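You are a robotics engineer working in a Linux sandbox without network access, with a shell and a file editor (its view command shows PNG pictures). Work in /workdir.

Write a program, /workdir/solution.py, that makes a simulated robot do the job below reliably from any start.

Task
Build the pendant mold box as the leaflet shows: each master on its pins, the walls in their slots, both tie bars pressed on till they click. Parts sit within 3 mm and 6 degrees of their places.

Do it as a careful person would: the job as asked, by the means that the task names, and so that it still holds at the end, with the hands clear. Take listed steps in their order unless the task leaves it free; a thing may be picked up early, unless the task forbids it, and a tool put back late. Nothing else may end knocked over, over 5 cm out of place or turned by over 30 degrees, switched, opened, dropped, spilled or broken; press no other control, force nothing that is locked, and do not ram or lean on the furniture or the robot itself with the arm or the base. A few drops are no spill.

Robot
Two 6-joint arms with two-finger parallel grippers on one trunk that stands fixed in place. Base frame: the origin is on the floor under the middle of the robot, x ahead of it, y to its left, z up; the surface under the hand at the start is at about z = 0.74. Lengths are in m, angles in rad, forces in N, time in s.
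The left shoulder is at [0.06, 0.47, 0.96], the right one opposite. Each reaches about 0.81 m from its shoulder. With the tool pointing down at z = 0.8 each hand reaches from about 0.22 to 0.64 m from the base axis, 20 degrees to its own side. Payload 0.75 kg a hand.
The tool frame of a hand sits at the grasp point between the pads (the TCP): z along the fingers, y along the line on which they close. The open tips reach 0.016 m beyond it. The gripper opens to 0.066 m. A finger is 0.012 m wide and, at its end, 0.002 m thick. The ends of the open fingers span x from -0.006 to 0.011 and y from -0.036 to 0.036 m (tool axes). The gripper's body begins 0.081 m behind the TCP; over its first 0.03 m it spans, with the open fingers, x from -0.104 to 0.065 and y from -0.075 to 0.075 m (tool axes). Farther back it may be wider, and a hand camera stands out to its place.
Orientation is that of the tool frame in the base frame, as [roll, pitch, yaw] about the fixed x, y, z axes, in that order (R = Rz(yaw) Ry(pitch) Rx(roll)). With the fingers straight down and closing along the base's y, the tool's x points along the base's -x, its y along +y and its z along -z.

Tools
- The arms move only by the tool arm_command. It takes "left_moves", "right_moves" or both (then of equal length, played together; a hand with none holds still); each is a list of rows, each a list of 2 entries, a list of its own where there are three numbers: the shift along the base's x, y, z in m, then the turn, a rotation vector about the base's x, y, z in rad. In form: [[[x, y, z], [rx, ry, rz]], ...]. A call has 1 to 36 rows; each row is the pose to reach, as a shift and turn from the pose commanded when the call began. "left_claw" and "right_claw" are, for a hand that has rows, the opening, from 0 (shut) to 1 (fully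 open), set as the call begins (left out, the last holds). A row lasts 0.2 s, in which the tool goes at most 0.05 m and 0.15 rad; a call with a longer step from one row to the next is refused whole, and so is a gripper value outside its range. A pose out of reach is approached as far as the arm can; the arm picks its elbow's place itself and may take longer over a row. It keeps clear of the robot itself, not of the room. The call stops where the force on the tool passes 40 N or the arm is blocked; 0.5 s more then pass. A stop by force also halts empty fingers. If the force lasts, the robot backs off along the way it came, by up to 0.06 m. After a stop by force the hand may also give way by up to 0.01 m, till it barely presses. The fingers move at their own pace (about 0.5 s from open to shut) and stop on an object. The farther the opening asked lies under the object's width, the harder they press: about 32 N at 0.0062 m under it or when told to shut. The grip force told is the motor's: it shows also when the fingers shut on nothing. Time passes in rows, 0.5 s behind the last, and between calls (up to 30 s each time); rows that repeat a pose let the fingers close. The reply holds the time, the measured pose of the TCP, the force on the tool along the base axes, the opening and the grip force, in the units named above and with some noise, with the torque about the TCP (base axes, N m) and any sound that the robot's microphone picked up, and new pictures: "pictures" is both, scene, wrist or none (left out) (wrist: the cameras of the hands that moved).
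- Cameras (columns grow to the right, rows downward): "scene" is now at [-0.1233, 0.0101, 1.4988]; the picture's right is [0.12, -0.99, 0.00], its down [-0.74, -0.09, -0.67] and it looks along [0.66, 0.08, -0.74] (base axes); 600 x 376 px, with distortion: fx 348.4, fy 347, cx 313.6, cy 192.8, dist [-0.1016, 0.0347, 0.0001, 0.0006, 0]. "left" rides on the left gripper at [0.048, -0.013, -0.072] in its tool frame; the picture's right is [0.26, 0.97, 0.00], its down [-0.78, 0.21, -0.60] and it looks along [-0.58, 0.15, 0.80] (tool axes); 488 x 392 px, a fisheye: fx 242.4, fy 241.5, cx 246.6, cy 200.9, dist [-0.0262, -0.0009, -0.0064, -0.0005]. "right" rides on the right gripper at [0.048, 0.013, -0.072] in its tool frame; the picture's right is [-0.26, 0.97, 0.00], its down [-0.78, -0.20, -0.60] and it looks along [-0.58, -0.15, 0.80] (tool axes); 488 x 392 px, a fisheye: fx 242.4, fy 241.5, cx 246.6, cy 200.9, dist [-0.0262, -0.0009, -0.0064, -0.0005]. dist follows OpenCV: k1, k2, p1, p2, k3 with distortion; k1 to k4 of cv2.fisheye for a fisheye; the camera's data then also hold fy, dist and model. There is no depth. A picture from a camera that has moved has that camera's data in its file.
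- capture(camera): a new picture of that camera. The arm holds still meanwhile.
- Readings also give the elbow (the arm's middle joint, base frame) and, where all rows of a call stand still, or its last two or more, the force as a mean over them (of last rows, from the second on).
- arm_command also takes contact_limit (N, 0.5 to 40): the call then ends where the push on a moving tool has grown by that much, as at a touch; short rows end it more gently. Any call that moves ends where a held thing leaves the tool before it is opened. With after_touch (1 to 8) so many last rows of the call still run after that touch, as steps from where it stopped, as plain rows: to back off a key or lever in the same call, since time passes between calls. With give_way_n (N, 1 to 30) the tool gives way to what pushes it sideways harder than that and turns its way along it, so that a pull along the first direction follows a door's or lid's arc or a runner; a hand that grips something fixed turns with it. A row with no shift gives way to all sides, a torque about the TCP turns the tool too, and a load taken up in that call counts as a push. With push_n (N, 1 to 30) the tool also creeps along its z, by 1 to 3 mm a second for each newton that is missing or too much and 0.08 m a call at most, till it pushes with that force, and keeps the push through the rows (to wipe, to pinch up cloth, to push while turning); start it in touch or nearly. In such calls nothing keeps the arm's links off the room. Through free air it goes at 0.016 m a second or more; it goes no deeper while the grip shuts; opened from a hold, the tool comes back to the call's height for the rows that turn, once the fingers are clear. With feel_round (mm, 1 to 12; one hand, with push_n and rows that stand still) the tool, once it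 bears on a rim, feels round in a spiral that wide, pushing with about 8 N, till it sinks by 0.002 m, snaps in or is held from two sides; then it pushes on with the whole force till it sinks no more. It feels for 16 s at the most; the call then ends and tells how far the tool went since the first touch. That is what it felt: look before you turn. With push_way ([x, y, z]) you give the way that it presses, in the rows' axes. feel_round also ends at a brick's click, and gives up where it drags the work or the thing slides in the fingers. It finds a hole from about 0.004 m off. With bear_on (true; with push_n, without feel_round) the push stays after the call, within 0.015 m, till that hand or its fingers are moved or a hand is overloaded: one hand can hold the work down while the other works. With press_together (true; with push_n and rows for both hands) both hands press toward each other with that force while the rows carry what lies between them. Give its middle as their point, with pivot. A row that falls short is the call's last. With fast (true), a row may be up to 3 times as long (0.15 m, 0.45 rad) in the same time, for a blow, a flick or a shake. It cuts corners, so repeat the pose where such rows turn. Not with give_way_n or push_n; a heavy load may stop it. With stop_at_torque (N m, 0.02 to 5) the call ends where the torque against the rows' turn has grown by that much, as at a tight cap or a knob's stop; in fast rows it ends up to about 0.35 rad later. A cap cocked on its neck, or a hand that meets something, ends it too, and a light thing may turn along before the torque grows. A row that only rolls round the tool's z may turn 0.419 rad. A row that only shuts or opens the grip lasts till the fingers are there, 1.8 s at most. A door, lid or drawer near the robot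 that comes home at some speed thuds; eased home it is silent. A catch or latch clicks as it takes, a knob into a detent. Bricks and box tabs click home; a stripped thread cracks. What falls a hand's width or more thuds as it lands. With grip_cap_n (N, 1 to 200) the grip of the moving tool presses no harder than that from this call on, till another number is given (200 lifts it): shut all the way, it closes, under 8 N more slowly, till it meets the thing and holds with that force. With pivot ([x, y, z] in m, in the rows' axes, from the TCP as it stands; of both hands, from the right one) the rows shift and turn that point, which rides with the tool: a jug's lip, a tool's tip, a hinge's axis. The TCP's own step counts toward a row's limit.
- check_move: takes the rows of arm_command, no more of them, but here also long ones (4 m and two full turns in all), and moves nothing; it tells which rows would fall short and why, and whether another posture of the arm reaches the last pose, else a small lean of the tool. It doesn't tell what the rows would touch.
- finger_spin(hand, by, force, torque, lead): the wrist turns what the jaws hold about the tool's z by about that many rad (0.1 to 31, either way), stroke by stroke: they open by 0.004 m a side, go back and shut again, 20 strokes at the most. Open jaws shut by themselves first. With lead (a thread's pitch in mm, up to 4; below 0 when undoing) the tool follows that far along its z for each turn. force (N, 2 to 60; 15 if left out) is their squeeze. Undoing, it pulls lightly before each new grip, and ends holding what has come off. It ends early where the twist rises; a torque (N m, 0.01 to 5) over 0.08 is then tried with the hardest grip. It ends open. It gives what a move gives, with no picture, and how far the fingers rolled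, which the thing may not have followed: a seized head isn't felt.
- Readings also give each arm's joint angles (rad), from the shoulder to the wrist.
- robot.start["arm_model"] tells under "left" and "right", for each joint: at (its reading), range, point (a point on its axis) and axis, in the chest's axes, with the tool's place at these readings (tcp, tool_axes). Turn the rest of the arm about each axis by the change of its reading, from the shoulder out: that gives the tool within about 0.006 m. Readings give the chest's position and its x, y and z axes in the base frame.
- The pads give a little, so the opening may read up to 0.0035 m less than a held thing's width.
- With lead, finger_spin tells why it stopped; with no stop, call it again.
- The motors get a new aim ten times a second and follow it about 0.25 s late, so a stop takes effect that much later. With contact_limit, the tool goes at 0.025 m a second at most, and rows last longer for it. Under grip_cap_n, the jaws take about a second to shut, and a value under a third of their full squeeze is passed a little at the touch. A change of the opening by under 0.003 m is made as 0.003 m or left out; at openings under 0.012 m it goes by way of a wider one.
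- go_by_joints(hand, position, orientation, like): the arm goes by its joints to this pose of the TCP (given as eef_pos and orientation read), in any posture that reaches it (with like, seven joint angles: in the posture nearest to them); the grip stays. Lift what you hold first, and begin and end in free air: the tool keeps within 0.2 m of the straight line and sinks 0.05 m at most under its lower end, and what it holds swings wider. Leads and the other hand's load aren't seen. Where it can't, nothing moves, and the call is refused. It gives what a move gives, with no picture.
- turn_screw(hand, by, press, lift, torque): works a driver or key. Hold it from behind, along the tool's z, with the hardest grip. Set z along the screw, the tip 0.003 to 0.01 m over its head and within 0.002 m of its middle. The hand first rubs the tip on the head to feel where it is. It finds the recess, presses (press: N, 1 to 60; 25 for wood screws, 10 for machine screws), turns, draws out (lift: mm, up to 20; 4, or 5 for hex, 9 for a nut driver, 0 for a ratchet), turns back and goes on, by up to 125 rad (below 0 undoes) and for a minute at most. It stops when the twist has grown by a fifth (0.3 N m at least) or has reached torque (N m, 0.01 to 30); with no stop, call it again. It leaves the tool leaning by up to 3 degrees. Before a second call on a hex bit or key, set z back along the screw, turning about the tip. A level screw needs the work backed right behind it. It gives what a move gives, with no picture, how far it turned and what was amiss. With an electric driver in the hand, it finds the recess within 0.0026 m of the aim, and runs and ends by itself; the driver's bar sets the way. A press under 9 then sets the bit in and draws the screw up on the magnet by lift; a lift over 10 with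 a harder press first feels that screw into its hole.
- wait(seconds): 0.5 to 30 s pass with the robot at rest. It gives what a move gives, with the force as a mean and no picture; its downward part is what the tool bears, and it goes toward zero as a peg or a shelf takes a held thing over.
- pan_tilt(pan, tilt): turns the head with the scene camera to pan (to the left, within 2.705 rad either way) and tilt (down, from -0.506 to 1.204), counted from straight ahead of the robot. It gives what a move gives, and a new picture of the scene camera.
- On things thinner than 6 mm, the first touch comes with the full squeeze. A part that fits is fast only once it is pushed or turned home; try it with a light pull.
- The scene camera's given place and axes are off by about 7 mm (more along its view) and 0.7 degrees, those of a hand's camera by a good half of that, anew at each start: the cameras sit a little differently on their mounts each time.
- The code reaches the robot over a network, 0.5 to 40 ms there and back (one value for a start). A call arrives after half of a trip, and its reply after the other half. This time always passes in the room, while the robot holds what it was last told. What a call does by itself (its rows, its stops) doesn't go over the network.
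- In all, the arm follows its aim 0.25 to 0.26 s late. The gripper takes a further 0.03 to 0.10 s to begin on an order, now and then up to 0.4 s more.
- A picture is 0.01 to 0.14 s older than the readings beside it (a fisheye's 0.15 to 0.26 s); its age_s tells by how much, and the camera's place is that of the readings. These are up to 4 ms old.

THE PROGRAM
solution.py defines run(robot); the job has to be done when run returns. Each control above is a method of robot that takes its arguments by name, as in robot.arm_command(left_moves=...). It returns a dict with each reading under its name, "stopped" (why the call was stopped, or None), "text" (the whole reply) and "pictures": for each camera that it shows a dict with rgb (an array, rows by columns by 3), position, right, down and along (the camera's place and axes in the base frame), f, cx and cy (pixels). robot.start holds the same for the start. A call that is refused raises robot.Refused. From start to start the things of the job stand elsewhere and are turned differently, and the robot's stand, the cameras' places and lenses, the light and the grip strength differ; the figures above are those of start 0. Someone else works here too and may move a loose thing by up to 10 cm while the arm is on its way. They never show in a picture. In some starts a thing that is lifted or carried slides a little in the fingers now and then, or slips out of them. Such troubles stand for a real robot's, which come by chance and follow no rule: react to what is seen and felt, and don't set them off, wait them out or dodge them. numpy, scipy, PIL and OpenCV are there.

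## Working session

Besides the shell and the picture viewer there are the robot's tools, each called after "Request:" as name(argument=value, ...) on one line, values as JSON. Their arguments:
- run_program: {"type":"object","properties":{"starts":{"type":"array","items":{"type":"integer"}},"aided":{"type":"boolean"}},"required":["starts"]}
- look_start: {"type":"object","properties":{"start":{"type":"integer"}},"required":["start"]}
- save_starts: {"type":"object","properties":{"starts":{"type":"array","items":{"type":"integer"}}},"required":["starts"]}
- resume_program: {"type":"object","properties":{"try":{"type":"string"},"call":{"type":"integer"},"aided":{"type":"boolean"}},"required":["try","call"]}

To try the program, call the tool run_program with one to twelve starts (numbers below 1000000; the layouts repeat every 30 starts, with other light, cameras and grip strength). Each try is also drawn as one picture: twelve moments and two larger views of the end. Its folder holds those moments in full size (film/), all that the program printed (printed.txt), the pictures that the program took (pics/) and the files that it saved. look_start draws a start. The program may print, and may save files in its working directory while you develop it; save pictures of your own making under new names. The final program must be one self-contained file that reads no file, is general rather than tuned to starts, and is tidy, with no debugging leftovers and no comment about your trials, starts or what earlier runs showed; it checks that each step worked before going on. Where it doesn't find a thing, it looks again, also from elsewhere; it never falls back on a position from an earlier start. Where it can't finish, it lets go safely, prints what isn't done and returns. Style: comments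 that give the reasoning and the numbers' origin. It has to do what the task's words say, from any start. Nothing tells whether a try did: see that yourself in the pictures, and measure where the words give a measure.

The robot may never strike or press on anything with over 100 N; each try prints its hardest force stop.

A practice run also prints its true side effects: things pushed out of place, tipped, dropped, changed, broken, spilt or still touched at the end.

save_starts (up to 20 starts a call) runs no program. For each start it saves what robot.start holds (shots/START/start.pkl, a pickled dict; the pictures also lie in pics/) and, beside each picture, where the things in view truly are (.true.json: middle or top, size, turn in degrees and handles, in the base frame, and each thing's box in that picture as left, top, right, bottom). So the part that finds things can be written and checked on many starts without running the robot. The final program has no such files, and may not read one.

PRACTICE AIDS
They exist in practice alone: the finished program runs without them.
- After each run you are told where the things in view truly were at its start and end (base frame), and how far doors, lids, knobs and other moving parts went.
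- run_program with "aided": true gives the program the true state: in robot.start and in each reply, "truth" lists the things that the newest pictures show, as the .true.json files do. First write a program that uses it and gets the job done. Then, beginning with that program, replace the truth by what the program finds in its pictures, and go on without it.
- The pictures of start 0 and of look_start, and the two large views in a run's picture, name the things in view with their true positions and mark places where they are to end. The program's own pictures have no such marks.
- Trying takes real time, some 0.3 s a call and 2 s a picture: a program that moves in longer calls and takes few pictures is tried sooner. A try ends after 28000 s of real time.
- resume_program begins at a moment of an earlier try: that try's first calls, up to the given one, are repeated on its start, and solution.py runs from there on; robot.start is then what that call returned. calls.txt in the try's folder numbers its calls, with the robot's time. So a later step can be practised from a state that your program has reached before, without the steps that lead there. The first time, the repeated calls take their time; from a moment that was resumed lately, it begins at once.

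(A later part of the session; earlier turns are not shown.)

```bash
cd /workdir; cat src/5_plan.py
```

```text
# ---------------------------------------------------------------- choosing grasps, spots and paths

def hand_points():
    """Points on the underside of the shut hand, and which way each moves as it opens."""
    ends = np.array([[(7, 0, 16), (18, 5, -38)], [(-3, 0, 16), (-29, 7, -57)], [(7, 2.3, 16), (18, 25.4, -38)],
                     [(-3, 2.3, 16), (-20, 26.5, -57)], [(2, 2.3, 16), (0, 26, -42)]])
    finger = np.vstack([np.linspace(a, b, 9) for a, b in ends] + [
        grid([23, 26], [6, 16, 26.5], [-43]), grid([-34, -8, 18], [6, 30], [-57])])
    body = np.vstack([grid(np.linspace(-104, 65, 8), np.linspace(-75, 75, 7), [-81]),
                      grid([35, 70], [-30, 0, 30], [-58]), grid([-80, 90], [-50, 0, 50], [-130])])  # with the camera
    sides = np.r_[np.ones(len(finger)), -np.ones(len(finger)), np.zeros(len(body))]
    return np.vstack([finger, finger * (1, -1, 1), body]) * MM, np.outer(sides, (0, 0.5, 0))


class Space:
    """How far a point is, sideways, from all that reaches up to its height.

    Nothing on the table overhangs, so a pose that is clear can also be reached from straight above.
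    """

    PIXEL, CORNER, SHAPE = 2 * MM, np.array([0.0, -0.65]), (480, 650)
    LEVELS = TABLE + np.r_[np.arange(1, 100, 4), np.arange(100, 300, 25)] * MM
    HAND, OPENS = hand_points()

    def __init__(self, solids, floor=TABLE):
        top = np.zeros(self.SHAPE)
        for solid, T in solids:
            cells = self.cell(apply(T, solid.points))
            box = tuple(slice(c.min(), c.max() + 1) for c in cells)
            xy = np.stack(np.mgrid[box], -1) * self.PIXEL + self.CORNER
            planes = solid.planes @ inv(T)
            room = -(xy @ planes[:, :2].T + planes[:, 3])
            roof, side = planes[:, 2] > 0.05, np.abs(planes[:, 2]) <= 0.05
            inside = (room[..., side] > -self.PIXEL / 2).all(-1)
            top[box] = np.maximum(top[box], (room[..., roof] / planes[roof, 2]).min(-1) * inside)
        self.distance = self.PIXEL * np.array([cv2.distanceTransform(
            np.uint8(top <= max(level, floor + MM)), cv2.DIST_L2, 5) for level in self.LEVELS])

    def cell(self, X):
        return tuple(np.clip(np.round((X[..., k] - self.CORNER[k]) / self.PIXEL), 0, self.SHAPE[k] - 1).astype(int)
                     for k in (0, 1))

    def distances(self, poses, points):
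        X = points @ poses[:, :3, :3].transpose(0, 2, 1) + poses[:, None, :3, 3]
        level = np.maximum(np.searchsorted(self.LEVELS, X[..., 2] - 3 * MM) - 1, 0)
        return self.distance[(level, *self.cell(X))] * (X[..., 2] > TABLE - MM)

    def room(self, poses, points):
        """The least distance of these points, for each of the poses."""
        return self.distances(poses, points).min(1)

    def hand_room(self, tools, gaps):
        gaps = np.broadcast_to(gaps, len(tools))
        return np.concatenate([self.room(tools[k:k + 4000], self.HAND + self.OPENS * gaps[k:k + 4000, None, None])
                               for k in range(0, max(len(tools), 1), 4000)])


class Grasps:
    """Ways to hold a thing: tool poses in its frame, the widths gripped, and how much each is disliked."""

    def __init__(self, grips, tips, pitches=(0,), rolls=(0,), askew=False):
        """A grip is (closing direction in degrees, x, y, width in mm, cost); tips is their height in the thing."""
        rows = []
        for (angle, x, y, width, cost), flip, pitch, roll in itertools.product(grips, (-90, 90), pitches, rolls):
            # A lean lowers one corner of the 10 mm wide tips, or one of the open fingers. Beside a thing
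            # that lies askew there may be room for that, and the higher finger has to get low enough.
            lift = 5 * abs(np.sin(pitch * DEG)) + (-width / 2 if askew else width / 2 + 6) * abs(np.sin(roll * DEG))
            tool = hand_pose(x * MM, y * MM, (tips + lift) * MM, (angle + flip) * DEG, pitch * DEG, roll * DEG)
            rows.append((tool @ shift(-PAD_X, 0, -TIP), width * MM, cost + (pitch / 35) ** 2 + (roll / 18) ** 2))
        self.tools, self.widths, self.costs = map(np.array, zip(*rows))


def grips_across(model):
    """Grips all along a bar or wall, the nearer its middle the better."""
    half_x, half_y = model.outline.max(0) / MM
    return [(90, x, 0, 2 * half_y, 0.25 * (x / 30) ** 2) for x in np.linspace(8 - half_x, half_x - 8, 11)]


def wall_grasps(model):
    """Best a little off the middle, so that both ends show; nearer an end and with a lean, the hand reaches farther."""
    half = model.outline[:, 0].max() / MM
    grasps = Grasps([(90, s * (half - end), 0, 5, cost) for s in (1, -1) for end, cost in ((48, 0), (32, 0.3))],
                    TIPS[model], LEANS[1:])
    grasps.costs += 3 * (grasps.tools[:, 0, 0] * grasps.tools[:, 0, 3] < 0)
    return grasps


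LEANS = (-35, -26, -18, -9, 0, 9, 18, 26)  # beyond these the camera or the housing nears the table
# The grips are where the outlines have two parallel sides; one on a sharp tip is second choice.
GRIPS = {
    HEART: [(0, 0, 7.6, 38, 0)] + [grip for s in (1, -1) for grip in (
        (12 * s, 0, 7.4, 38, 0.1), (48 * s, 1.5 * s, 5.5, 32, 0.1), (72 * s, 6 * s, 0, 36, 0.5))],
    FLOWER: [(a, 0, 0, 33, 0) if a % 60 else (a, 0, 0, 36, 1) for a in range(0, 180, 30)],
    TEARDROP: [(a, 0, -5.5, 29, 0) for a in range(-30, 31, 15)] + [(90, 0, 0, 40, 0.6)],
    DISC: [(a, 0, 0, 34, 0) for a in range(0, 180, 20)],
    **{model: grips_across(model) for model in (BAR, *WALLS, *FALLEN.values())}}
TIPS = {**dict.fromkeys((*MASTERS, BAR), 2.5), **dict.fromkeys(WALLS, 18),
        **{lying: 8 if model is BAR else 0.5 for model, lying in FALLEN.items()}}
GRASPS = {
    **{model: Grasps(GRIPS[model], TIPS[model], LEANS) for model in MASTERS},
    **{model: wall_grasps(model) for model in WALLS},
    # A fallen part is held off its middle, which leaves room for the hand that takes it over.
    **{model: Grasps(GRIPS[model][:4] + GRIPS[model][-4:], TIPS[model], LEANS) for model in FALLEN.values()},
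    BAR: Grasps([(90, x, 0, 22, 0.25 * (x / 30) ** 2) for x in (-28, -12, 0, 12, 28)], 4, LEANS)}
# Just to move it, a part may also be taken by an end and with a sideways lean.
ROLLS = (-20, -14, -7, 0, 7, 14, 20)
MOVING_GRASPS = {**GRASPS, BAR: Grasps(GRIPS[BAR], TIPS[BAR], LEANS + (34,), ROLLS)}
STRAY_GRASPS = {model: Grasps(GRIPS[model], TIPS[model], LEANS, ROLLS, True) for model in GRIPS}
POST_GRASPS = [Grasps([(a, *post[:2, 3] / MM, 20, 0) for a in (0, 90)], 24, LEANS) for post in POSTS]
# Where the shut fingertips can be set on top of a part.
PRESSES = {model: Grasps([(a, x * model.radius / MM, 0, 0, 12 * x ** 2) for a in range(0, 180, 30)
                          for x in span(0.34, 0.17)], model.height / MM, LEANS) for model in GRIPS}
IMPOSSIBLE = -20  # any merit below this
PLAY = 7 * MM  # on each side of a thing as the fingers come down; half of it when they let go


def backed(tools):
    """Where the hand takes its last look before it slides onto a thing along its fingers."""
    return tools @ shift(z=-0.03)


def platform_room(tools, gaps):
    """The least distance from the robot's platform, at these poses and on the way there."""
    points = Space.HAND + Space.OPENS * gaps[:, None, None]
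    room = []
    for poses, underside in ((tools, PLATFORM_UNDERSIDE), (backed(tools), TABLE)):
        x, z = ((points * poses[:, None, k, :3]).sum(-1) + poses[:, k, 3:] for k in (0, 2))
        room.append(np.hypot(np.maximum(x - PLATFORM_EDGE, 0), z - np.clip(z, underside, PLATFORM_TOP)).min(1))
    return np.minimum(*room)


def ease(arm, space, tools, gaps, least, spare=0.13):
    """How easily tool poses can be come down to: 2 is freely, 0 with just the margins, IMPOSSIBLE not at all.

    The margins are `least` from things, `spare` from the joints' ends, and 11 mm from the platform,
    which the robot shuns by its own, less exact readings. Half of them may be given up at a price.
    """
    shape, tools = tools.shape[:-2], tools.reshape(-1, 4, 4)
    gaps = np.broadcast_to(gaps, shape).ravel()
    reach = np.minimum(slack(inverse(arm.name, tools)), slack(inverse(arm.name, raised(tools))) + 0.09)
    room, able = np.zeros(len(tools)), reach > 0.45 * spare
    room[able] = space.hand_room(tools[able], gaps[able])
    near = (room > 0) & (tools[:, 0, 3] < 0.34)
    room[near] = np.minimum(room[near], platform_room(tools[near], gaps[near]) - 11 * MM + least)
    kept = np.minimum(np.minimum(reach / spare, room / least), 1)
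    merit = (np.sqrt(np.clip((reach - spare) / 0.35, 0, 1)) + np.sqrt(np.clip((room - least) / (9 * MM), 0, 1))
             - 6 * (1 - kept))
    for T in arm.failures:  # what went wrong once is tried in another way
        merit -= np.exp(-(norm(tools[:, :3, 3] - T[:3, 3]) / 0.03) ** 2 - 4 * ((tools - T)[:, :3, :3] ** 2).sum((1, 2)))
    return np.where(kept > 0.45, merit, 5 * IMPOSSIBLE).reshape(shape)


def hands_apart(tools, gap, other_gap):
    """How far a hand at these poses stays from the other hand, in whose frame they are given."""
    X = (Space.HAND + Space.OPENS * gap) @ tools[:, :3, :3].transpose(0, 2, 1) + tools[:, None, :3, 3]
    solids = fingers(np.eye(4), other_gap) + [(Solid(Space.HAND[Space.OPENS[:, 1] == 0]), np.eye(4))]
    return np.min([solid.distance(apply(inv(T), X)).min(1) for solid, T in solids], 0)


def resting(arm, tools):
    """These poses of a hand, raised or lowered till what it holds or an open fingertip just meets the table."""
    tips = grid([-3 * MM, 7 * MM], np.array([-1, 1]) * (arm.gap / 2 + PLAY + 3 * MM), [TIP])
    points = np.vstack([apply(arm.held.seat, arm.held.model.solids[0].points), tips])
    tools = np.array(tools)
    tools[..., 2, 3] = TABLE - (tools[..., 2, :3] @ points.T).min(-1)
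    return tools


class Plan:
    """One pick and place: who takes what by which grasp, and where it goes."""

    def __init__(self, merit, arm, part, grasps, index, goal, play=PLAY):
        self.merit, self.arm, self.part, self.goal, self.play = merit, arm, part, goal, play
        self.grasp, self.width = grasps.tools[index], grasps.widths[index]


def best_of(plans):
    return max(plans, key=lambda plan: plan.merit)


def ways_round(model, place):
    return np.array([place @ turn(2, angle) for angle in model.turns])


class Planner:
    """Chooses the hand and grasp for each part, and makes room or reach where there is none."""

    def __init__(self, world):
        self.world, self.arms = world, (world.left, world.right)
        # The table is convex, so it lies under all that is between the things as they first stood.
        self.table = ConvexHull(np.vstack([apply(world.pose(thing), contour(thing.model.outline, 0).point)[:, :2]
                                           for thing in world.loose() if thing.known])).equations
        # Which grasps have room at each place, either way round, when the parts before it are in.
        base, self.roomy = flat(0.45, 0, BASE.rest, 0), []
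        solids = [(solid, base) for solid in BASE.solids]
        for model, place in PLACES:
            grasps, space = GRASPS[model], Space(solids, BASE.rest)
            self.roomy.append(np.array([space.hand_room(base @ goal @ grasps.tools, grasps.widths + PLAY) > 4 * MM
                                        for goal in ways_round(model, place)]))
            solids.append((model.solids[0], base @ place))

    def route(self, arm, target):
        """Poses that lead to a target: up, across and down, by way of points nearer the shoulder if need be."""
        def drawn_in(T, by):
            return shift(*by * unit(SHOULDER[arm.name][:2] - T[:2, 3]), by) @ T

        space, options = Space(self.world.solids() + [PLATFORM]), []
        # Should a wall swing in the fingers, its end hangs some 5 cm lower; it goes that much higher if the arm can.
        heights = (0, 0.05) if arm.held and arm.held.model in WALLS else (0,)
        for more, by in itertools.product(heights, (0, 0.04, 0.08, 0.13)):
            ends = [max(T, arm.above(T, more), key=lambda T: T[2, 3]) for T in (arm.tool(), target)]
            stops = [ends[0], *(drawn_in(T, by) for T in ends if by), ends[1]]
            q = inverse(arm.name, np.array(stops))
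            q = np.array(sum((arm.path(a, b, 0.02) for a, b in zip(q, q[1:])), []))
            tools = np.array([forward(arm.name, row) for row in q])
            room = space.hand_room(tools, arm.gap)
            if arm.held:
                underside = contour(arm.held.model.outline, -8 * MM).point
                room = np.minimum(room, space.room(tools @ arm.held.seat, underside))
            # The ends are what they are; only what is tighter than both counts against a route.
            tighter = min(room.min() - min(room[0], room[-1], 0.03), 0)
            options.append((tighter + min(slack(q).min(), 0) - 0.02 * by + 0.5 * more, stops))
        return max(options, key=lambda option: option[0])[1] + [target]

    def on_table(self, xy, margin=0.0):
        return (xy @ self.table[:, :2].T + self.table[:, 2]).max(-1) < -margin

    def placing(self, arm, part, place, base=None):
        """For each grasp, the ease of setting the part in its place, and the better way round to do so."""
        world, grasps, goals = self.world, GRASPS[part.kind], ways_round(part.kind, place)
        if base is None:
            base, solids = world.pose(world.base), world.solids(part)
        else:
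            solids = [(solid, base @ T) for solid, T in world.shape(world.base)[1]]
        space, tools = Space(solids, BASE.rest), base @ goals[:, None] @ grasps.tools
        merit = np.minimum(*(ease(arm, space, tools, grasps.widths + more, 2.5 * MM) for more in (0, PLAY)))
        return merit.max(0) - grasps.costs, goals[merit.argmax(0)]

    def picking(self, arm, part, grasps):
        """For each grasp, the ease of taking the part from where it is."""
        space = Space(self.world.solids(part))
        return ease(arm, space, self.world.pose(part) @ grasps.tools, grasps.widths + 2 * PLAY, 4 * MM)

    def direct(self, arm, part, place):
        """A hand's best way to take a part from where it is to its place."""
        grasps = GRASPS[part.model]
        merit, goals = self.placing(arm, part, place)
        merit += self.picking(arm, part, grasps)
        best = merit.argmax()
        return Plan(merit[best], arm, part, grasps, best, goals[best])

    def onward(self, arm, tools, floor):
        """The ease of these poses for a hand that lets go of a part there; the nearer, the better."""
        merit = ease(arm, Space(self.world.solids(), floor), tools, arm.gap + PLAY, 1.0 * MM, 0.06)
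        return merit - norm(tools[:, :2, 3] - arm.tool()[:2, 3])

    def placeable(self, arm, part, todo):
        """For each grasp, the ease of setting a part, upright, in the easiest of its free places."""
        return np.max([self.placing(arm, part, PLACES[k][1])[0] for k in todo if PLACES[k][0] is part.kind], 0)

    def builder(self, part, todo):
        """The hand that is better placed to build a part in."""
        return max(self.arms, key=lambda arm: self.placeable(arm, part, todo).max())

    def salvage(self, arm, part, todo):
        """A hand's best way to take up a part that lies askew or on its side.

        There may be no room but right on top of other things, so these are tried lowered, too.
        """
        world, grasps = self.world, (STRAY_GRASPS if part.askew else GRASPS)[part.model]
        solids = world.solids(part) + [(solid, world.pose(world.base) @ T) for solid, T in PINS]
        tools, merit = world.pose(part) @ grasps.tools, []
        for lowered, play in itertools.product((0, 4 * MM, 7 * MM), (PLAY, 3 * MM)):
            space = Space([(solid, shift(z=-lowered) @ T) for solid, T in solids])
            risk = 0.25 * (lowered + PLAY - play) / MM
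            merit.append(ease(arm, space, tools, grasps.widths + 2 * play, 3 * MM) - risk)
        merit = np.array(merit) - grasps.costs - 2 * np.maximum(0.8 + tools[:, 2, 2], 0)
        if part.model in WALLS:
            merit += 2 * (arm is self.builder(part, todo))
        elif part.model is not part.kind:  # held off its middle by the other hand, it can be handed over at once
            off_middle = np.abs(grasps.tools[:, 0] @ (0, 0, TIP, 1)) > 16 * MM
            merit += 2 * (arm is not self.builder(part, todo)) + 1.5 * off_middle
        way, best = np.unravel_index(merit.argmax(), merit.shape)
        return Plan(merit.max(), arm, part, grasps, best, None, (PLAY, 3 * MM)[way % 2])

    def meeting(self, giver, taker, todo):
        """How to hand a fallen part over: the taker's Plan, whose goal is the giver's pose, and the seat as upright.

        The part is tilted about its length till both hands come at it from above, each from its own side.
        """
        part, space, options = giver.held, Space(self.world.solids()), []
        grasps = GRASPS[part.kind]
        poses = np.array([flat(x, y, CRUISE - 0.14, yaw * DEG) @ turn(0, tilt * DEG) for x, y, yaw, tilt in grid(
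            (0.3, 0.36, 0.42), (-0.06, 0, 0.06), span(175, 15), (-55, -45, -35, 35, 45, 55))])
        poses = poses @ shift(z=-part.kind.height / 2)
        onward = np.maximum(self.placeable(taker, part, todo), -3 - grasps.costs)
        for seat in part.seat @ part.model.upright:
            gives = poses @ inv(seat)
            apart = np.minimum(*(hands_apart(seat @ tools, 5 * PLAY, giver.gap + 2 * PLAY)
                                 for tools in (grasps.tools, backed(grasps.tools))))
            merit = onward + np.where(apart > 5 * MM, np.minimum(apart / (6 * MM), 3), 5 * IMPOSSIBLE)
            for k in np.argsort(-merit)[:8]:
                total = merit[k]
                for arm, tools in ((giver, gives), (taker, poses @ grasps.tools[k])):
                    own_side = -np.sign(SHOULDER[arm.name][1]) * tools[:, 1, 2]
                    too_level = 200 * np.maximum(0.4 + tools[:, 2, 2], 0)
                    total = total + own_side - too_level + ease(arm, space, tools, OPENING, 0.02)
                options.append((Plan(total.max(), taker, part, grasps, k, gives[total.argmax()]), seat))
        return max(options, key=lambda option: option[0].merit)

    def pressing(self, part, goal):
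        """The best way to set the shut fingertips on a part, and to follow it to a goal."""
        here, presses, space, plans = self.world.pose(part), PRESSES[part.model], Space(self.world.solids(part)), []
        tools = shift(z=8 * MM) @ np.array([[here], [goal]]) @ presses.tools
        for arm in self.arms:
            merit = ease(arm, space, tools, 0, 4 * MM, 0.1).min(0)
            way = here @ presses.tools - arm.tool()
            merit -= presses.costs + 0.05 * (way[:, :3, :3] ** 2).sum((1, 2)) + 3 * norm(way[:, :3, 3])
            plans.append(Plan(merit.max(), arm, part, presses, merit.argmax(), goal))
        return best_of(plans)

    def way_out(self, part):
        """The pose with the most room round it that a part can be slid to in a straight line."""
        here, space, options = self.world.pose(part), Space(self.world.solids(part) + [PLATFORM]), []
        rim = contour(part.model.outline * 0.95, part.model.height, step=5 * MM).point
        for angle in np.arange(0, 360, 15) * DEG:
            poses = np.array([shift(d * np.cos(angle), d * np.sin(angle)) for d in np.arange(0, 0.09, 0.005)]) @ here
            room = np.minimum(space.distances(poses, rim), 0.03)
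            touching = (room == 0).sum(1)
            # Where both hands reach well is the better side to go.
            merit = room.mean(1) - 0.05 * norm(poses[:, :2, 3] - (0.33, 0)) - 0.03 * norm((poses - here)[:, :2, 3])
            options += zip(merit - (np.maximum.accumulate(touching) > touching[0]), poses)
        return max(options, key=lambda option: option[0])[1]

    def spots(self, model, space):
        """Free poses on the table."""
        xy = grid(np.arange(0.2, 0.62, 0.02), np.arange(-0.36, 0.4, 0.02))
        yaws = np.arange(0, 2 * np.pi / len(model.turns), 15 * DEG)
        spots = np.array([flat(x, y, TABLE, yaw) for x, y in xy[self.on_table(xy, 10 * MM)] for yaw in yaws])
        rim = contour(model.outline, 0, step=8 * MM).point
        spots = spots[(spots[:, 0, :3] @ rim.T).min(1) + spots[:, 0, 3] > PLATFORM_EDGE + 16 * MM]
        return spots[space.room(spots, rim) > 16 * MM]

    def free_spot(self, arm, next_hand=None):
        """A pose of the hand that puts what it holds on bare table nearby, where the next hand can take it."""
        model, seat, space = arm.held.model, arm.held.seat, Space(self.world.solids())
        spots = self.spots(model, space)
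        # The fingers stay level even if the part is cocked between them; it drops flat as they open.
        tools = resting(arm, spots @ inv(turn(0, np.arctan2(-seat[1, 2], -seat[2, 2])) @ seat))
        merit = self.onward(arm, tools, TABLE)
        if next_hand:
            merit += np.maximum(self.best_at(next_hand, space, spots, GRASPS[model], -GRASPS[model].costs)[0], -10)
        return tools[merit.argmax()]

    def viewpoint(self, spot):
        """The hand and the pose for a look at a spot, from a side that hasn't been tried yet."""
        leans = grid(np.arange(0, 360, 30), (-28, 0, 20)) * DEG
        tools = np.array([hand_pose(*spot, TABLE, *lean) @ shift(z=-0.22) for lean in leans])
        space = Space(self.world.solids())
        merit = np.array([ease(arm, space, tools, OPENING, 0.02) - 0.5 * bool(arm.held) for arm in self.arms])
        hand, best = np.unravel_index(merit.argmax(), merit.shape)
        self.arms[hand].failures.append(tools[best])
        return self.arms[hand], tools[best]

    def relay(self, part, place, base=None, keep_out=()):
        """The best way to put a part down where a hand can then take it to its place."""
        world, model, here = self.world, part.model, self.world.pose(part)
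        now = Space(world.solids(part))
        later = Space(world.solids(part) + list(keep_out)) if keep_out else now
        spots = self.spots(model, later)
        onward = np.max([self.best_at(arm, later, spots, GRASPS[model], self.placing(arm, part, place, base)[0])[0]
                         for arm in self.arms], 0)
        # Any other spot is still worth something if it lies nearer to where both hands reach.
        onward = np.where(onward > IMPOSSIBLE, onward, -2 - 10 * norm(spots[:, :2, 3] - (0.3, 0)))
        plans, grasps = [], MOVING_GRASPS[model]
        for arm in self.arms:
            merit, index = self.best_at(arm, now, spots, grasps, self.picking(arm, part, grasps) - grasps.costs)
            merit += 1.5 * onward - norm(spots[:, :2, 3] - here[:2, 3])
            best = merit.argmax()
            plans.append(Plan(merit[best], arm, part, grasps, index[best], spots[best]))
        return best_of(plans)

    @staticmethod
    def best_at(arm, space, spots, grasps, merits):
        """For each spot the best merit and grasp, among grasps that have these merits from elsewhere."""
        good = np.argsort(-merits)[:np.clip((merits > IMPOSSIBLE).sum(), 1, 60)]
        total = np.full((len(spots), len(good)), -200.0)
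        near = norm(spots[:, :2, 3] - SHOULDER[arm.name][:2]) < 0.74
        total[near] = merits[good] + ease(arm, space, spots[near, None] @ grasps.tools[good],
                                          grasps.widths[good] + 2 * PLAY, 8 * MM)
        return total.max(1), good[total.argmax(1)]

    def overreach(self, todo):
        """A measure for poses of the base: by how much the hardest place to do lies beyond where a hand works well."""
        # Flat parts can be passed on over the table, but a wall has to come straight from the rack.
        strain = {(arm, wall): 0.02 * np.maximum(1.4 - self.picking(arm, wall, GRASPS[wall.model]), 0)
                  for wall in self.world.load(self.world.rack) for arm in self.arms}

        def least(bases, k, wall=None):
            model, place = PLACES[k]
            grasps, result = GRASPS[model], np.ones(len(bases))
            for arm in self.arms:
                extra = 0.015 * grasps.costs + ~self.roomy[k] + strain.get((arm, wall), 0)
                tools = bases[:, None] @ (ways_round(model, place)[:, None] @ grasps.tools)[extra < 0.1]
                stretch = norm(tools[..., :2, 3] - WRIST * tools[..., :2, 2] - SHOULDER[arm.name][:2])
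                # At 0.582 m the arm is 2 cm short of straight.
                over = np.maximum(stretch - 0.582, 0.1 * (0.2 - slack(inverse(arm.name, tools))))
                result = np.minimum(result, (over + extra[extra < 0.1]).min(1, initial=1))
            return result

        def measure(bases):
            worst = [least(bases, k) for k in todo if PLACES[k][0] not in WALLS]
            for model in WALLS:
                places = [k for k in todo if PLACES[k][0] is model]
                walls = [part for part in self.world.load(self.world.rack) if part.model is model] + [None, None]
                if places:
                    worst.append(np.min([np.max([least(bases, *pair) for pair in zip(places, order)], 0)
                                         for order in itertools.permutations(walls[:len(places)])], 0))
            return np.max(worst, 0)

        return measure

    def drag(self, todo, least):
        """The best straight pull on a post, of `least` cm or more.

        Gives a Plan, the base's poses on the way, and the parts that lie in that way.
        """
        world, start = self.world, self.world.pose(self.world.base)
        parts = [thing for thing in world.loose() if thing.model.hue is not None]
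        now = Space(world.solids())
        fixed = Space(world.solids(world.base, *parts, *world.load(world.base)) + [PLATFORM])
        rim = contour(BASE.outline, -PLATE, step=12 * MM).point
        marks = [apply(world.pose(part), contour(part.model.outline, 0, step=8 * MM).point) for part in parts]
        overreach, options = self.overreach(todo), []
        for (post, grasps), angle in itertools.product(zip(POSTS, POST_GRASPS), np.arange(0, 360, 10) * DEG):
            way, poses = np.array([np.cos(angle), np.sin(angle), 0]), [start]
            if way @ unit(start[:3, :3] @ post[:3, 3]) < 0:
                continue  # pushed rather than pulled, the base would swerve
            for _ in range(24):
                # Sliding friction turns it toward the pull; 0.1 m is the radius at which it bears on the table.
                lever = poses[-1][:3, :3] @ post[:3, 3]
                spin = np.cross(lever, way)[2] * 0.01 / (0.1 ** 2 + lever @ lever)
                poses.append(shift(*way * 0.01) @ poses[-1] @ post @ turn(2, spin) @ inv(post))
            poses = np.array(poses)
            room = fixed.room(poses, rim)
            gaps = np.array([[(np.abs(apply(inv(T), X)[:, :2]) - BASE.outline[2]).max(1).min() for X in marks]
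                             for T in poses]).reshape(len(poses), -1)
            struck = np.maximum.accumulate(gaps < np.minimum(gaps[0] - MM, 0.015)) | (gaps < np.minimum(gaps[0], 0.03))
            over = overreach(poses)
            cost = (0.06 * np.arange(len(poses)) + 0.7 * struck.sum(1) + 150 * np.maximum(over, 0)
                    + 25 * np.maximum(over + 0.025, 0) + 100 * np.maximum(min(room[0], 0.025) - room, 0)
                    + np.abs(wrap(np.arctan2(poses[:, 1, 0], poses[:, 0, 0]) - yaw_of(start))))
            cost[(np.minimum.accumulate(room) < min(room[0], 12 * MM)) | ~self.on_table(poses[:, :2, 3], 0.05)] = np.inf
            end = least + cost[least:].argmin()
            for arm in self.arms:
                merit = np.minimum(ease(arm, now, start @ grasps.tools, 0.044, 5 * MM),
                                   ease(arm, fixed, poses[end] @ grasps.tools, 0.044, 8 * MM)) - grasps.costs
                plan = Plan(merit.max() - cost[end], arm, world.base, grasps, merit.argmax(), poses[end], 12 * MM)
                options.append((plan, poses[:end + 1], [part for part, hit in zip(parts, struck[end]) if hit]))
        return max(options, key=lambda option: option[0].merit)
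```

```bash
cd /workdir; sed -n 1,250p src/6_job.py
```

```text
# ---------------------------------------------------------------- the job

# Wrist views of the table for the left hand, mirrored for the right: x, y, z, heading and pitch in degrees.
# The first two take in all that the hands reach; the others look past the fingers and behind things.
LOOKOUTS = ((0.29, 0.17, 0.98, 0, 0), (0.46, 0.19, 0.98, 0, -10), (0.36, 0.06, 0.96, -40, 0),
            (0.5, 0.3, 0.97, 15, -10), (0.24, 0.33, 0.98, -50, 0), (0.24, 0.05, 0.98, -60, 0))
EMPTY = 0.7 * MM  # shut on nothing the fingers read 0, on a wall at least 1.5 mm


def entry_height(model):
    """How far above its place a part first meets the pins, posts or pegs."""
    return PIN_TOP if model in MASTERS else POST_TOP if model in WALLS else PEG_TOP - 45 * MM


class Job:
    def __init__(self, robot):
        self.robot, self.world, self.planner = robot, Map(robot), None
        self.arms = (self.world.left, self.world.right)
        self.drags = 0  # after each pull on the base, made or found impossible, a little more stretch is put up with
        self.latched = set()  # bars that have clicked
        self.troubles = []  # what the steps since the last good one broke off with

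    def other(self, arm):
        return self.arms[arm is self.world.left]

    def todo(self):
        """The places that are still empty."""
        return [k for k, (_, place) in enumerate(PLACES)
                if all(norm((part.seat - place)[:3, 3]) > MM for part in self.world.load(self.world.base))]

    def wanted(self):
        return [thing for thing in self.world.missing() if thing is not self.world.leaflet]

    def unlatched(self):
        return [part for part in self.world.load(self.world.base) if part.model is BAR and part not in self.latched]

    # ------------------------------------------------------------ getting about and looking

    def park(self, arm):
        """Out of the other hand's way and of the head's view."""
        target = hand_pose(0.3, np.sign(SHOULDER[arm.name][1]) * 0.44, 1.04, 0)
        if arm.miss(target) > 0.04:
            arm.move(*self.route(arm, target), within=0.03)

    def route(self, arm, target):
        return self.planner.route(arm, target) if self.planner else [target]

    def travel(self, arm, target, **options):
        self.park(self.other(arm))
        arm.move(*self.route(arm, target), **options)

    def survey(self):
        """Looks over the table till every thing has been found."""
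        world = self.world
        if any(thing.model.hue is None for thing in world.missing()):
            for arm in self.arms:
                self.park(arm)
            for pan in (0, 0.25, -0.25):
                self.robot.pan_tilt(pan=pan, tilt=0.87)
                world.look(world.head, 0)
                if all(thing.model.hue is not None for thing in world.missing()):
                    break
        for first in range(0, len(LOOKOUTS), 2):
            for arm, side in zip(self.arms, (1, -1)):
                for x, y, z, heading, pitch in LOOKOUTS[first:first + 2]:
                    if not self.wanted() and (first or self.planner):
                        return
                    self.travel(arm, hand_pose(x, side * y, z, side * heading * DEG, pitch * DEG), within=0.03,
                                **({} if arm.held else arm.claw(OPENING)))
                    world.look(arm, 0.45)

    def hunt(self, thing):
        """Looks from several sides at where a thing went missing; a find askew has to show in a second picture."""
        for _ in range(6):
            arm, tool = self.planner.viewpoint(thing.spot)
            self.travel(arm, tool, within=0.03, **({} if arm.held else arm.claw(OPENING)))
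            view = self.world.look(arm, 0.45)
            if thing in view.seen:
                break
            if not thing.known and thing.kind.hue is not None:
                self.world.find_stray(view, thing)

    def see(self, arm, *things):
        """Looks, and insists on these things being in the picture."""
        view = self.world.look(arm)
        for thing in things:
            if thing not in view.seen:
                raise Trouble("the %s was not where it was expected" % thing.model.name)
        return view

    # ------------------------------------------------------------ taking and setting down

    def grasp(self, plan):
        """Comes down on a thing by sight and shuts the fingers on it."""
        world, arm, part = self.world, plan.arm, plan.part
        planned, whole = world.pose(part), part.carrier or part

        def tool():
            moved = change(planned, world.pose(part))
            if not whole.known or norm(moved[:3]) > 15 * MM or norm(moved[3:]) > 12 * DEG:
                raise Trouble("the %s has been moved" % part.model.name)
            return world.pose(part) @ plan.grasp

        self.travel(arm, arm.above(backed(tool())), **arm.claw(plan.width + 2 * plan.play))
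        world.look(arm)
        above = backed(tool())
        arm.failures.append(tool())
        arm.move(above, step=0.02, within=3 * MM)
        self.see(arm, whole)
        seat = self.close_on(plan, tool())
        arm.failures.pop()
        return seat

    def close_on(self, plan, tool):
        """Slides the open fingers onto a thing and shuts them; gives its seat in the hand."""
        arm = plan.arm
        arm.move(tool, step=0.012, within=2 * MM)
        # The pads square the thing up between them; the rest of the hand's miss stays in the grip.
        seat = from_vector(to_vector(inv(arm.tool()) @ tool) * (1, 0, 1, 0, 1, 0)) @ inv(plan.grasp)
        arm.grip(0)
        if abs(arm.gap + 1.5 * MM - plan.width) > 4 * MM or arm.gap < EMPTY:
            arm.grip(plan.width + 2 * plan.play)
            raise Trouble("the fingers missed the %s" % plan.part.model.name)
        return seat

    def pick(self, plan):
        arm, part = plan.arm, plan.part
        if plan.merit < IMPOSSIBLE:
            if part.carrier is None:
                self.draw_out(part)
            raise Trouble("the fingers had no room round the %s" % part.kind.name)
        part.seat = self.grasp(plan)
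        # Out of a slot or off pins it has to go straight up; off the table it goes back the way the hand came.
        way = [] if part.carrier or part.askew else [backed(arm.tool())]
        arm.leeway = (spread(2.5, [8, 4, 4]) if part.askew else spread(2, [2, 5, 1]) if part.model in MASTERS
                      else spread([1.5, 1.2, 1], [1, 1.5, 0.2]))
        arm.held, part.carrier, part.askew = part, arm, False
        arm.move(*way, arm.above(way[0] if way else arm.tool()), step=0.015, within=0.02)
        self.see(arm, part)

    def hand_over(self, giver, plan, upright):
        """The other hand takes a fallen part the way it is held for building; upright is its seat, seen that way."""
        world, taker, part = self.world, plan.arm, plan.part
        standing = inv(part.seat) @ upright

        def tool():
            if not world.observe(world.look(taker), part):
                raise Trouble("the %s did not show in the other hand" % part.model.name)
            return world.pose(part) @ plan.grasp

        giver.failures.append(plan.goal)
        self.travel(giver, plan.goal, within=8 * MM)
        self.see(giver, part)
        lying = part.model, part.seat
        part.model, part.seat = part.kind, part.seat @ standing
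        try:
            taker.move(*self.route(taker, world.pose(part) @ plan.grasp @ shift(z=-0.09)), **taker.claw(5 * PLAY))
            taker.move(backed(tool()), step=0.015, within=3 * MM)
            part.seat = self.close_on(plan, tool())
        except Trouble:
            part.model, part.seat = lying
            taker.follow([taker.tool() @ shift(z=-0.06)], step=0.012)
            raise
        taker.held, part.carrier, taker.leeway = part, taker, spread(2, [2, 2, 3])
        self.let_go(giver, 2 * PLAY)
        giver.move(backed(giver.tool()), within=0.02)
        self.park(giver)
        self.see(taker, part)

    def let_go(self, arm, play):
        """Opens just enough to clear the thing, with no strain on it, and lifts off."""
        arm.follow([arm.tool()], force=TOUCH)
        arm.held = None
        arm.grip(arm.gap + 2 * MM + play)
        arm.move(backed(arm.tool()), step=0.012, within=0.02)

    def set_down(self, arm, tool):
        """Puts the held part on the table, with the hand at about this pose."""
        world, part, missing = self.world, arm.held, set(self.world.missing())
        self.travel(arm, arm.above(backed(tool)))
        world.look(arm)
        tool = resting(arm, tool)
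        if set(world.missing()) - missing or world.taken(part, tool @ part.seat):
            raise Trouble("things have moved near the spot for the %s" % part.kind.name)
        arm.failures.append(tool)
        arm.move(backed(tool), shift(z=5 * MM) @ tool, step=0.015)
        arm.failures.pop()
        arm.follow([shift(z=-2 * MM) @ tool], step=0.004, force=TOUCH)
        world.put(arm, part, world.pose(part), 3, 5)
        self.let_go(arm, 2 * PLAY)
        self.see(arm, part)

    def touch(self, plan):
        """Sets the shut fingertips on top of a part, by sight; gives the hand's aim, a little below that."""
        world, arm, part = self.world, plan.arm, plan.part
        if plan.merit < IMPOSSIBLE:
            raise Trouble("no hand reaches the %s" % part.model.name)

        def tool(height):
            if not whole.known:
                raise Trouble("the %s has been moved" % whole.model.name)
            return shift(z=height) @ world.pose(part) @ plan.grasp

        whole = part.carrier or part
        self.travel(arm, arm.above(tool(0)), **arm.claw(0))
        self.see(arm, whole)
        arm.move(tool(10 * MM), step=0.015, within=3 * MM)
        world.look(arm)  # the shut fingers may hide it by now
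        arm.follow([tool(-3 * MM)], step=0.004, force=TOUCH)
        return tool(-3 * MM)

    def draw_out(self, part):
        """Slides a part out of a corner with the fingertips, which hold on it better than it does on the table."""
        plan = self.planner.pressing(part, self.planner.way_out(part))
        arm, way, tool = plan.arm, (plan.goal - self.world.pose(part))[:3, 3], self.touch(plan)
        arm.follow([shift(*way) @ tool], step=0.008, force=2 * unit(way) - 4 * UP)
        self.world.lose(part)  # how far it came along, and how it turned, has to be seen
        part.spot = plan.goal[:2, 3]
        arm.move(arm.above(arm.tool()), step=0.015, within=0.02)

    def drag(self, plan, poses):
        """Pulls the base along by a post."""
        world, arm = self.world, plan.arm
        self.grasp(plan)
        grasp = inv(poses[0]) @ arm.tool()
        pull = 10 * unit((poses[-1] @ grasp - arm.tool())[:3, 3])  # the base slides under about 11 N
        arm.follow(list(poses[::-2][::-1] @ grasp), step=0.012, force=pull)
        world.put(arm, world.base, arm.tool() @ inv(plan.grasp), 8, 7)
        self.let_go(arm, 20 * MM)
        arm.move(arm.above(arm.tool()), within=0.02)
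        self.see(arm, world.base)

    # ------------------------------------------------------------ putting parts in

    def lower(self, arm, target, off, entry):
        """Lowers the held part step by step till something bears it; tells whether that is its seat.

        Each step aims only a little under where the hand has got to, and what it falls short by is
        made up by force. A command far below would tilt the hand and push the part aside.
        """
        model, push, entered = arm.held.model, 0, False
        inside = entry - (6.5 if model in WALLS else 4) * MM
        while off()[2] > -6 * MM and push < 10:
            height = off()[2]
            step = 8 * MM if 9 * MM < height < inside else np.clip(height - entry + 3 * MM, 3 * MM, 6 * MM)
            target[2, 3] = arm.tool()[2, 3] - step
            if not arm.follow([target], step=0.003, force=-push * UP):
                raise Trouble("the %s was stopped on its way in" % model.name)
            sunk = height - off()[2]
            if sunk < 0.8 * MM and arm.force[2] > 5:
```

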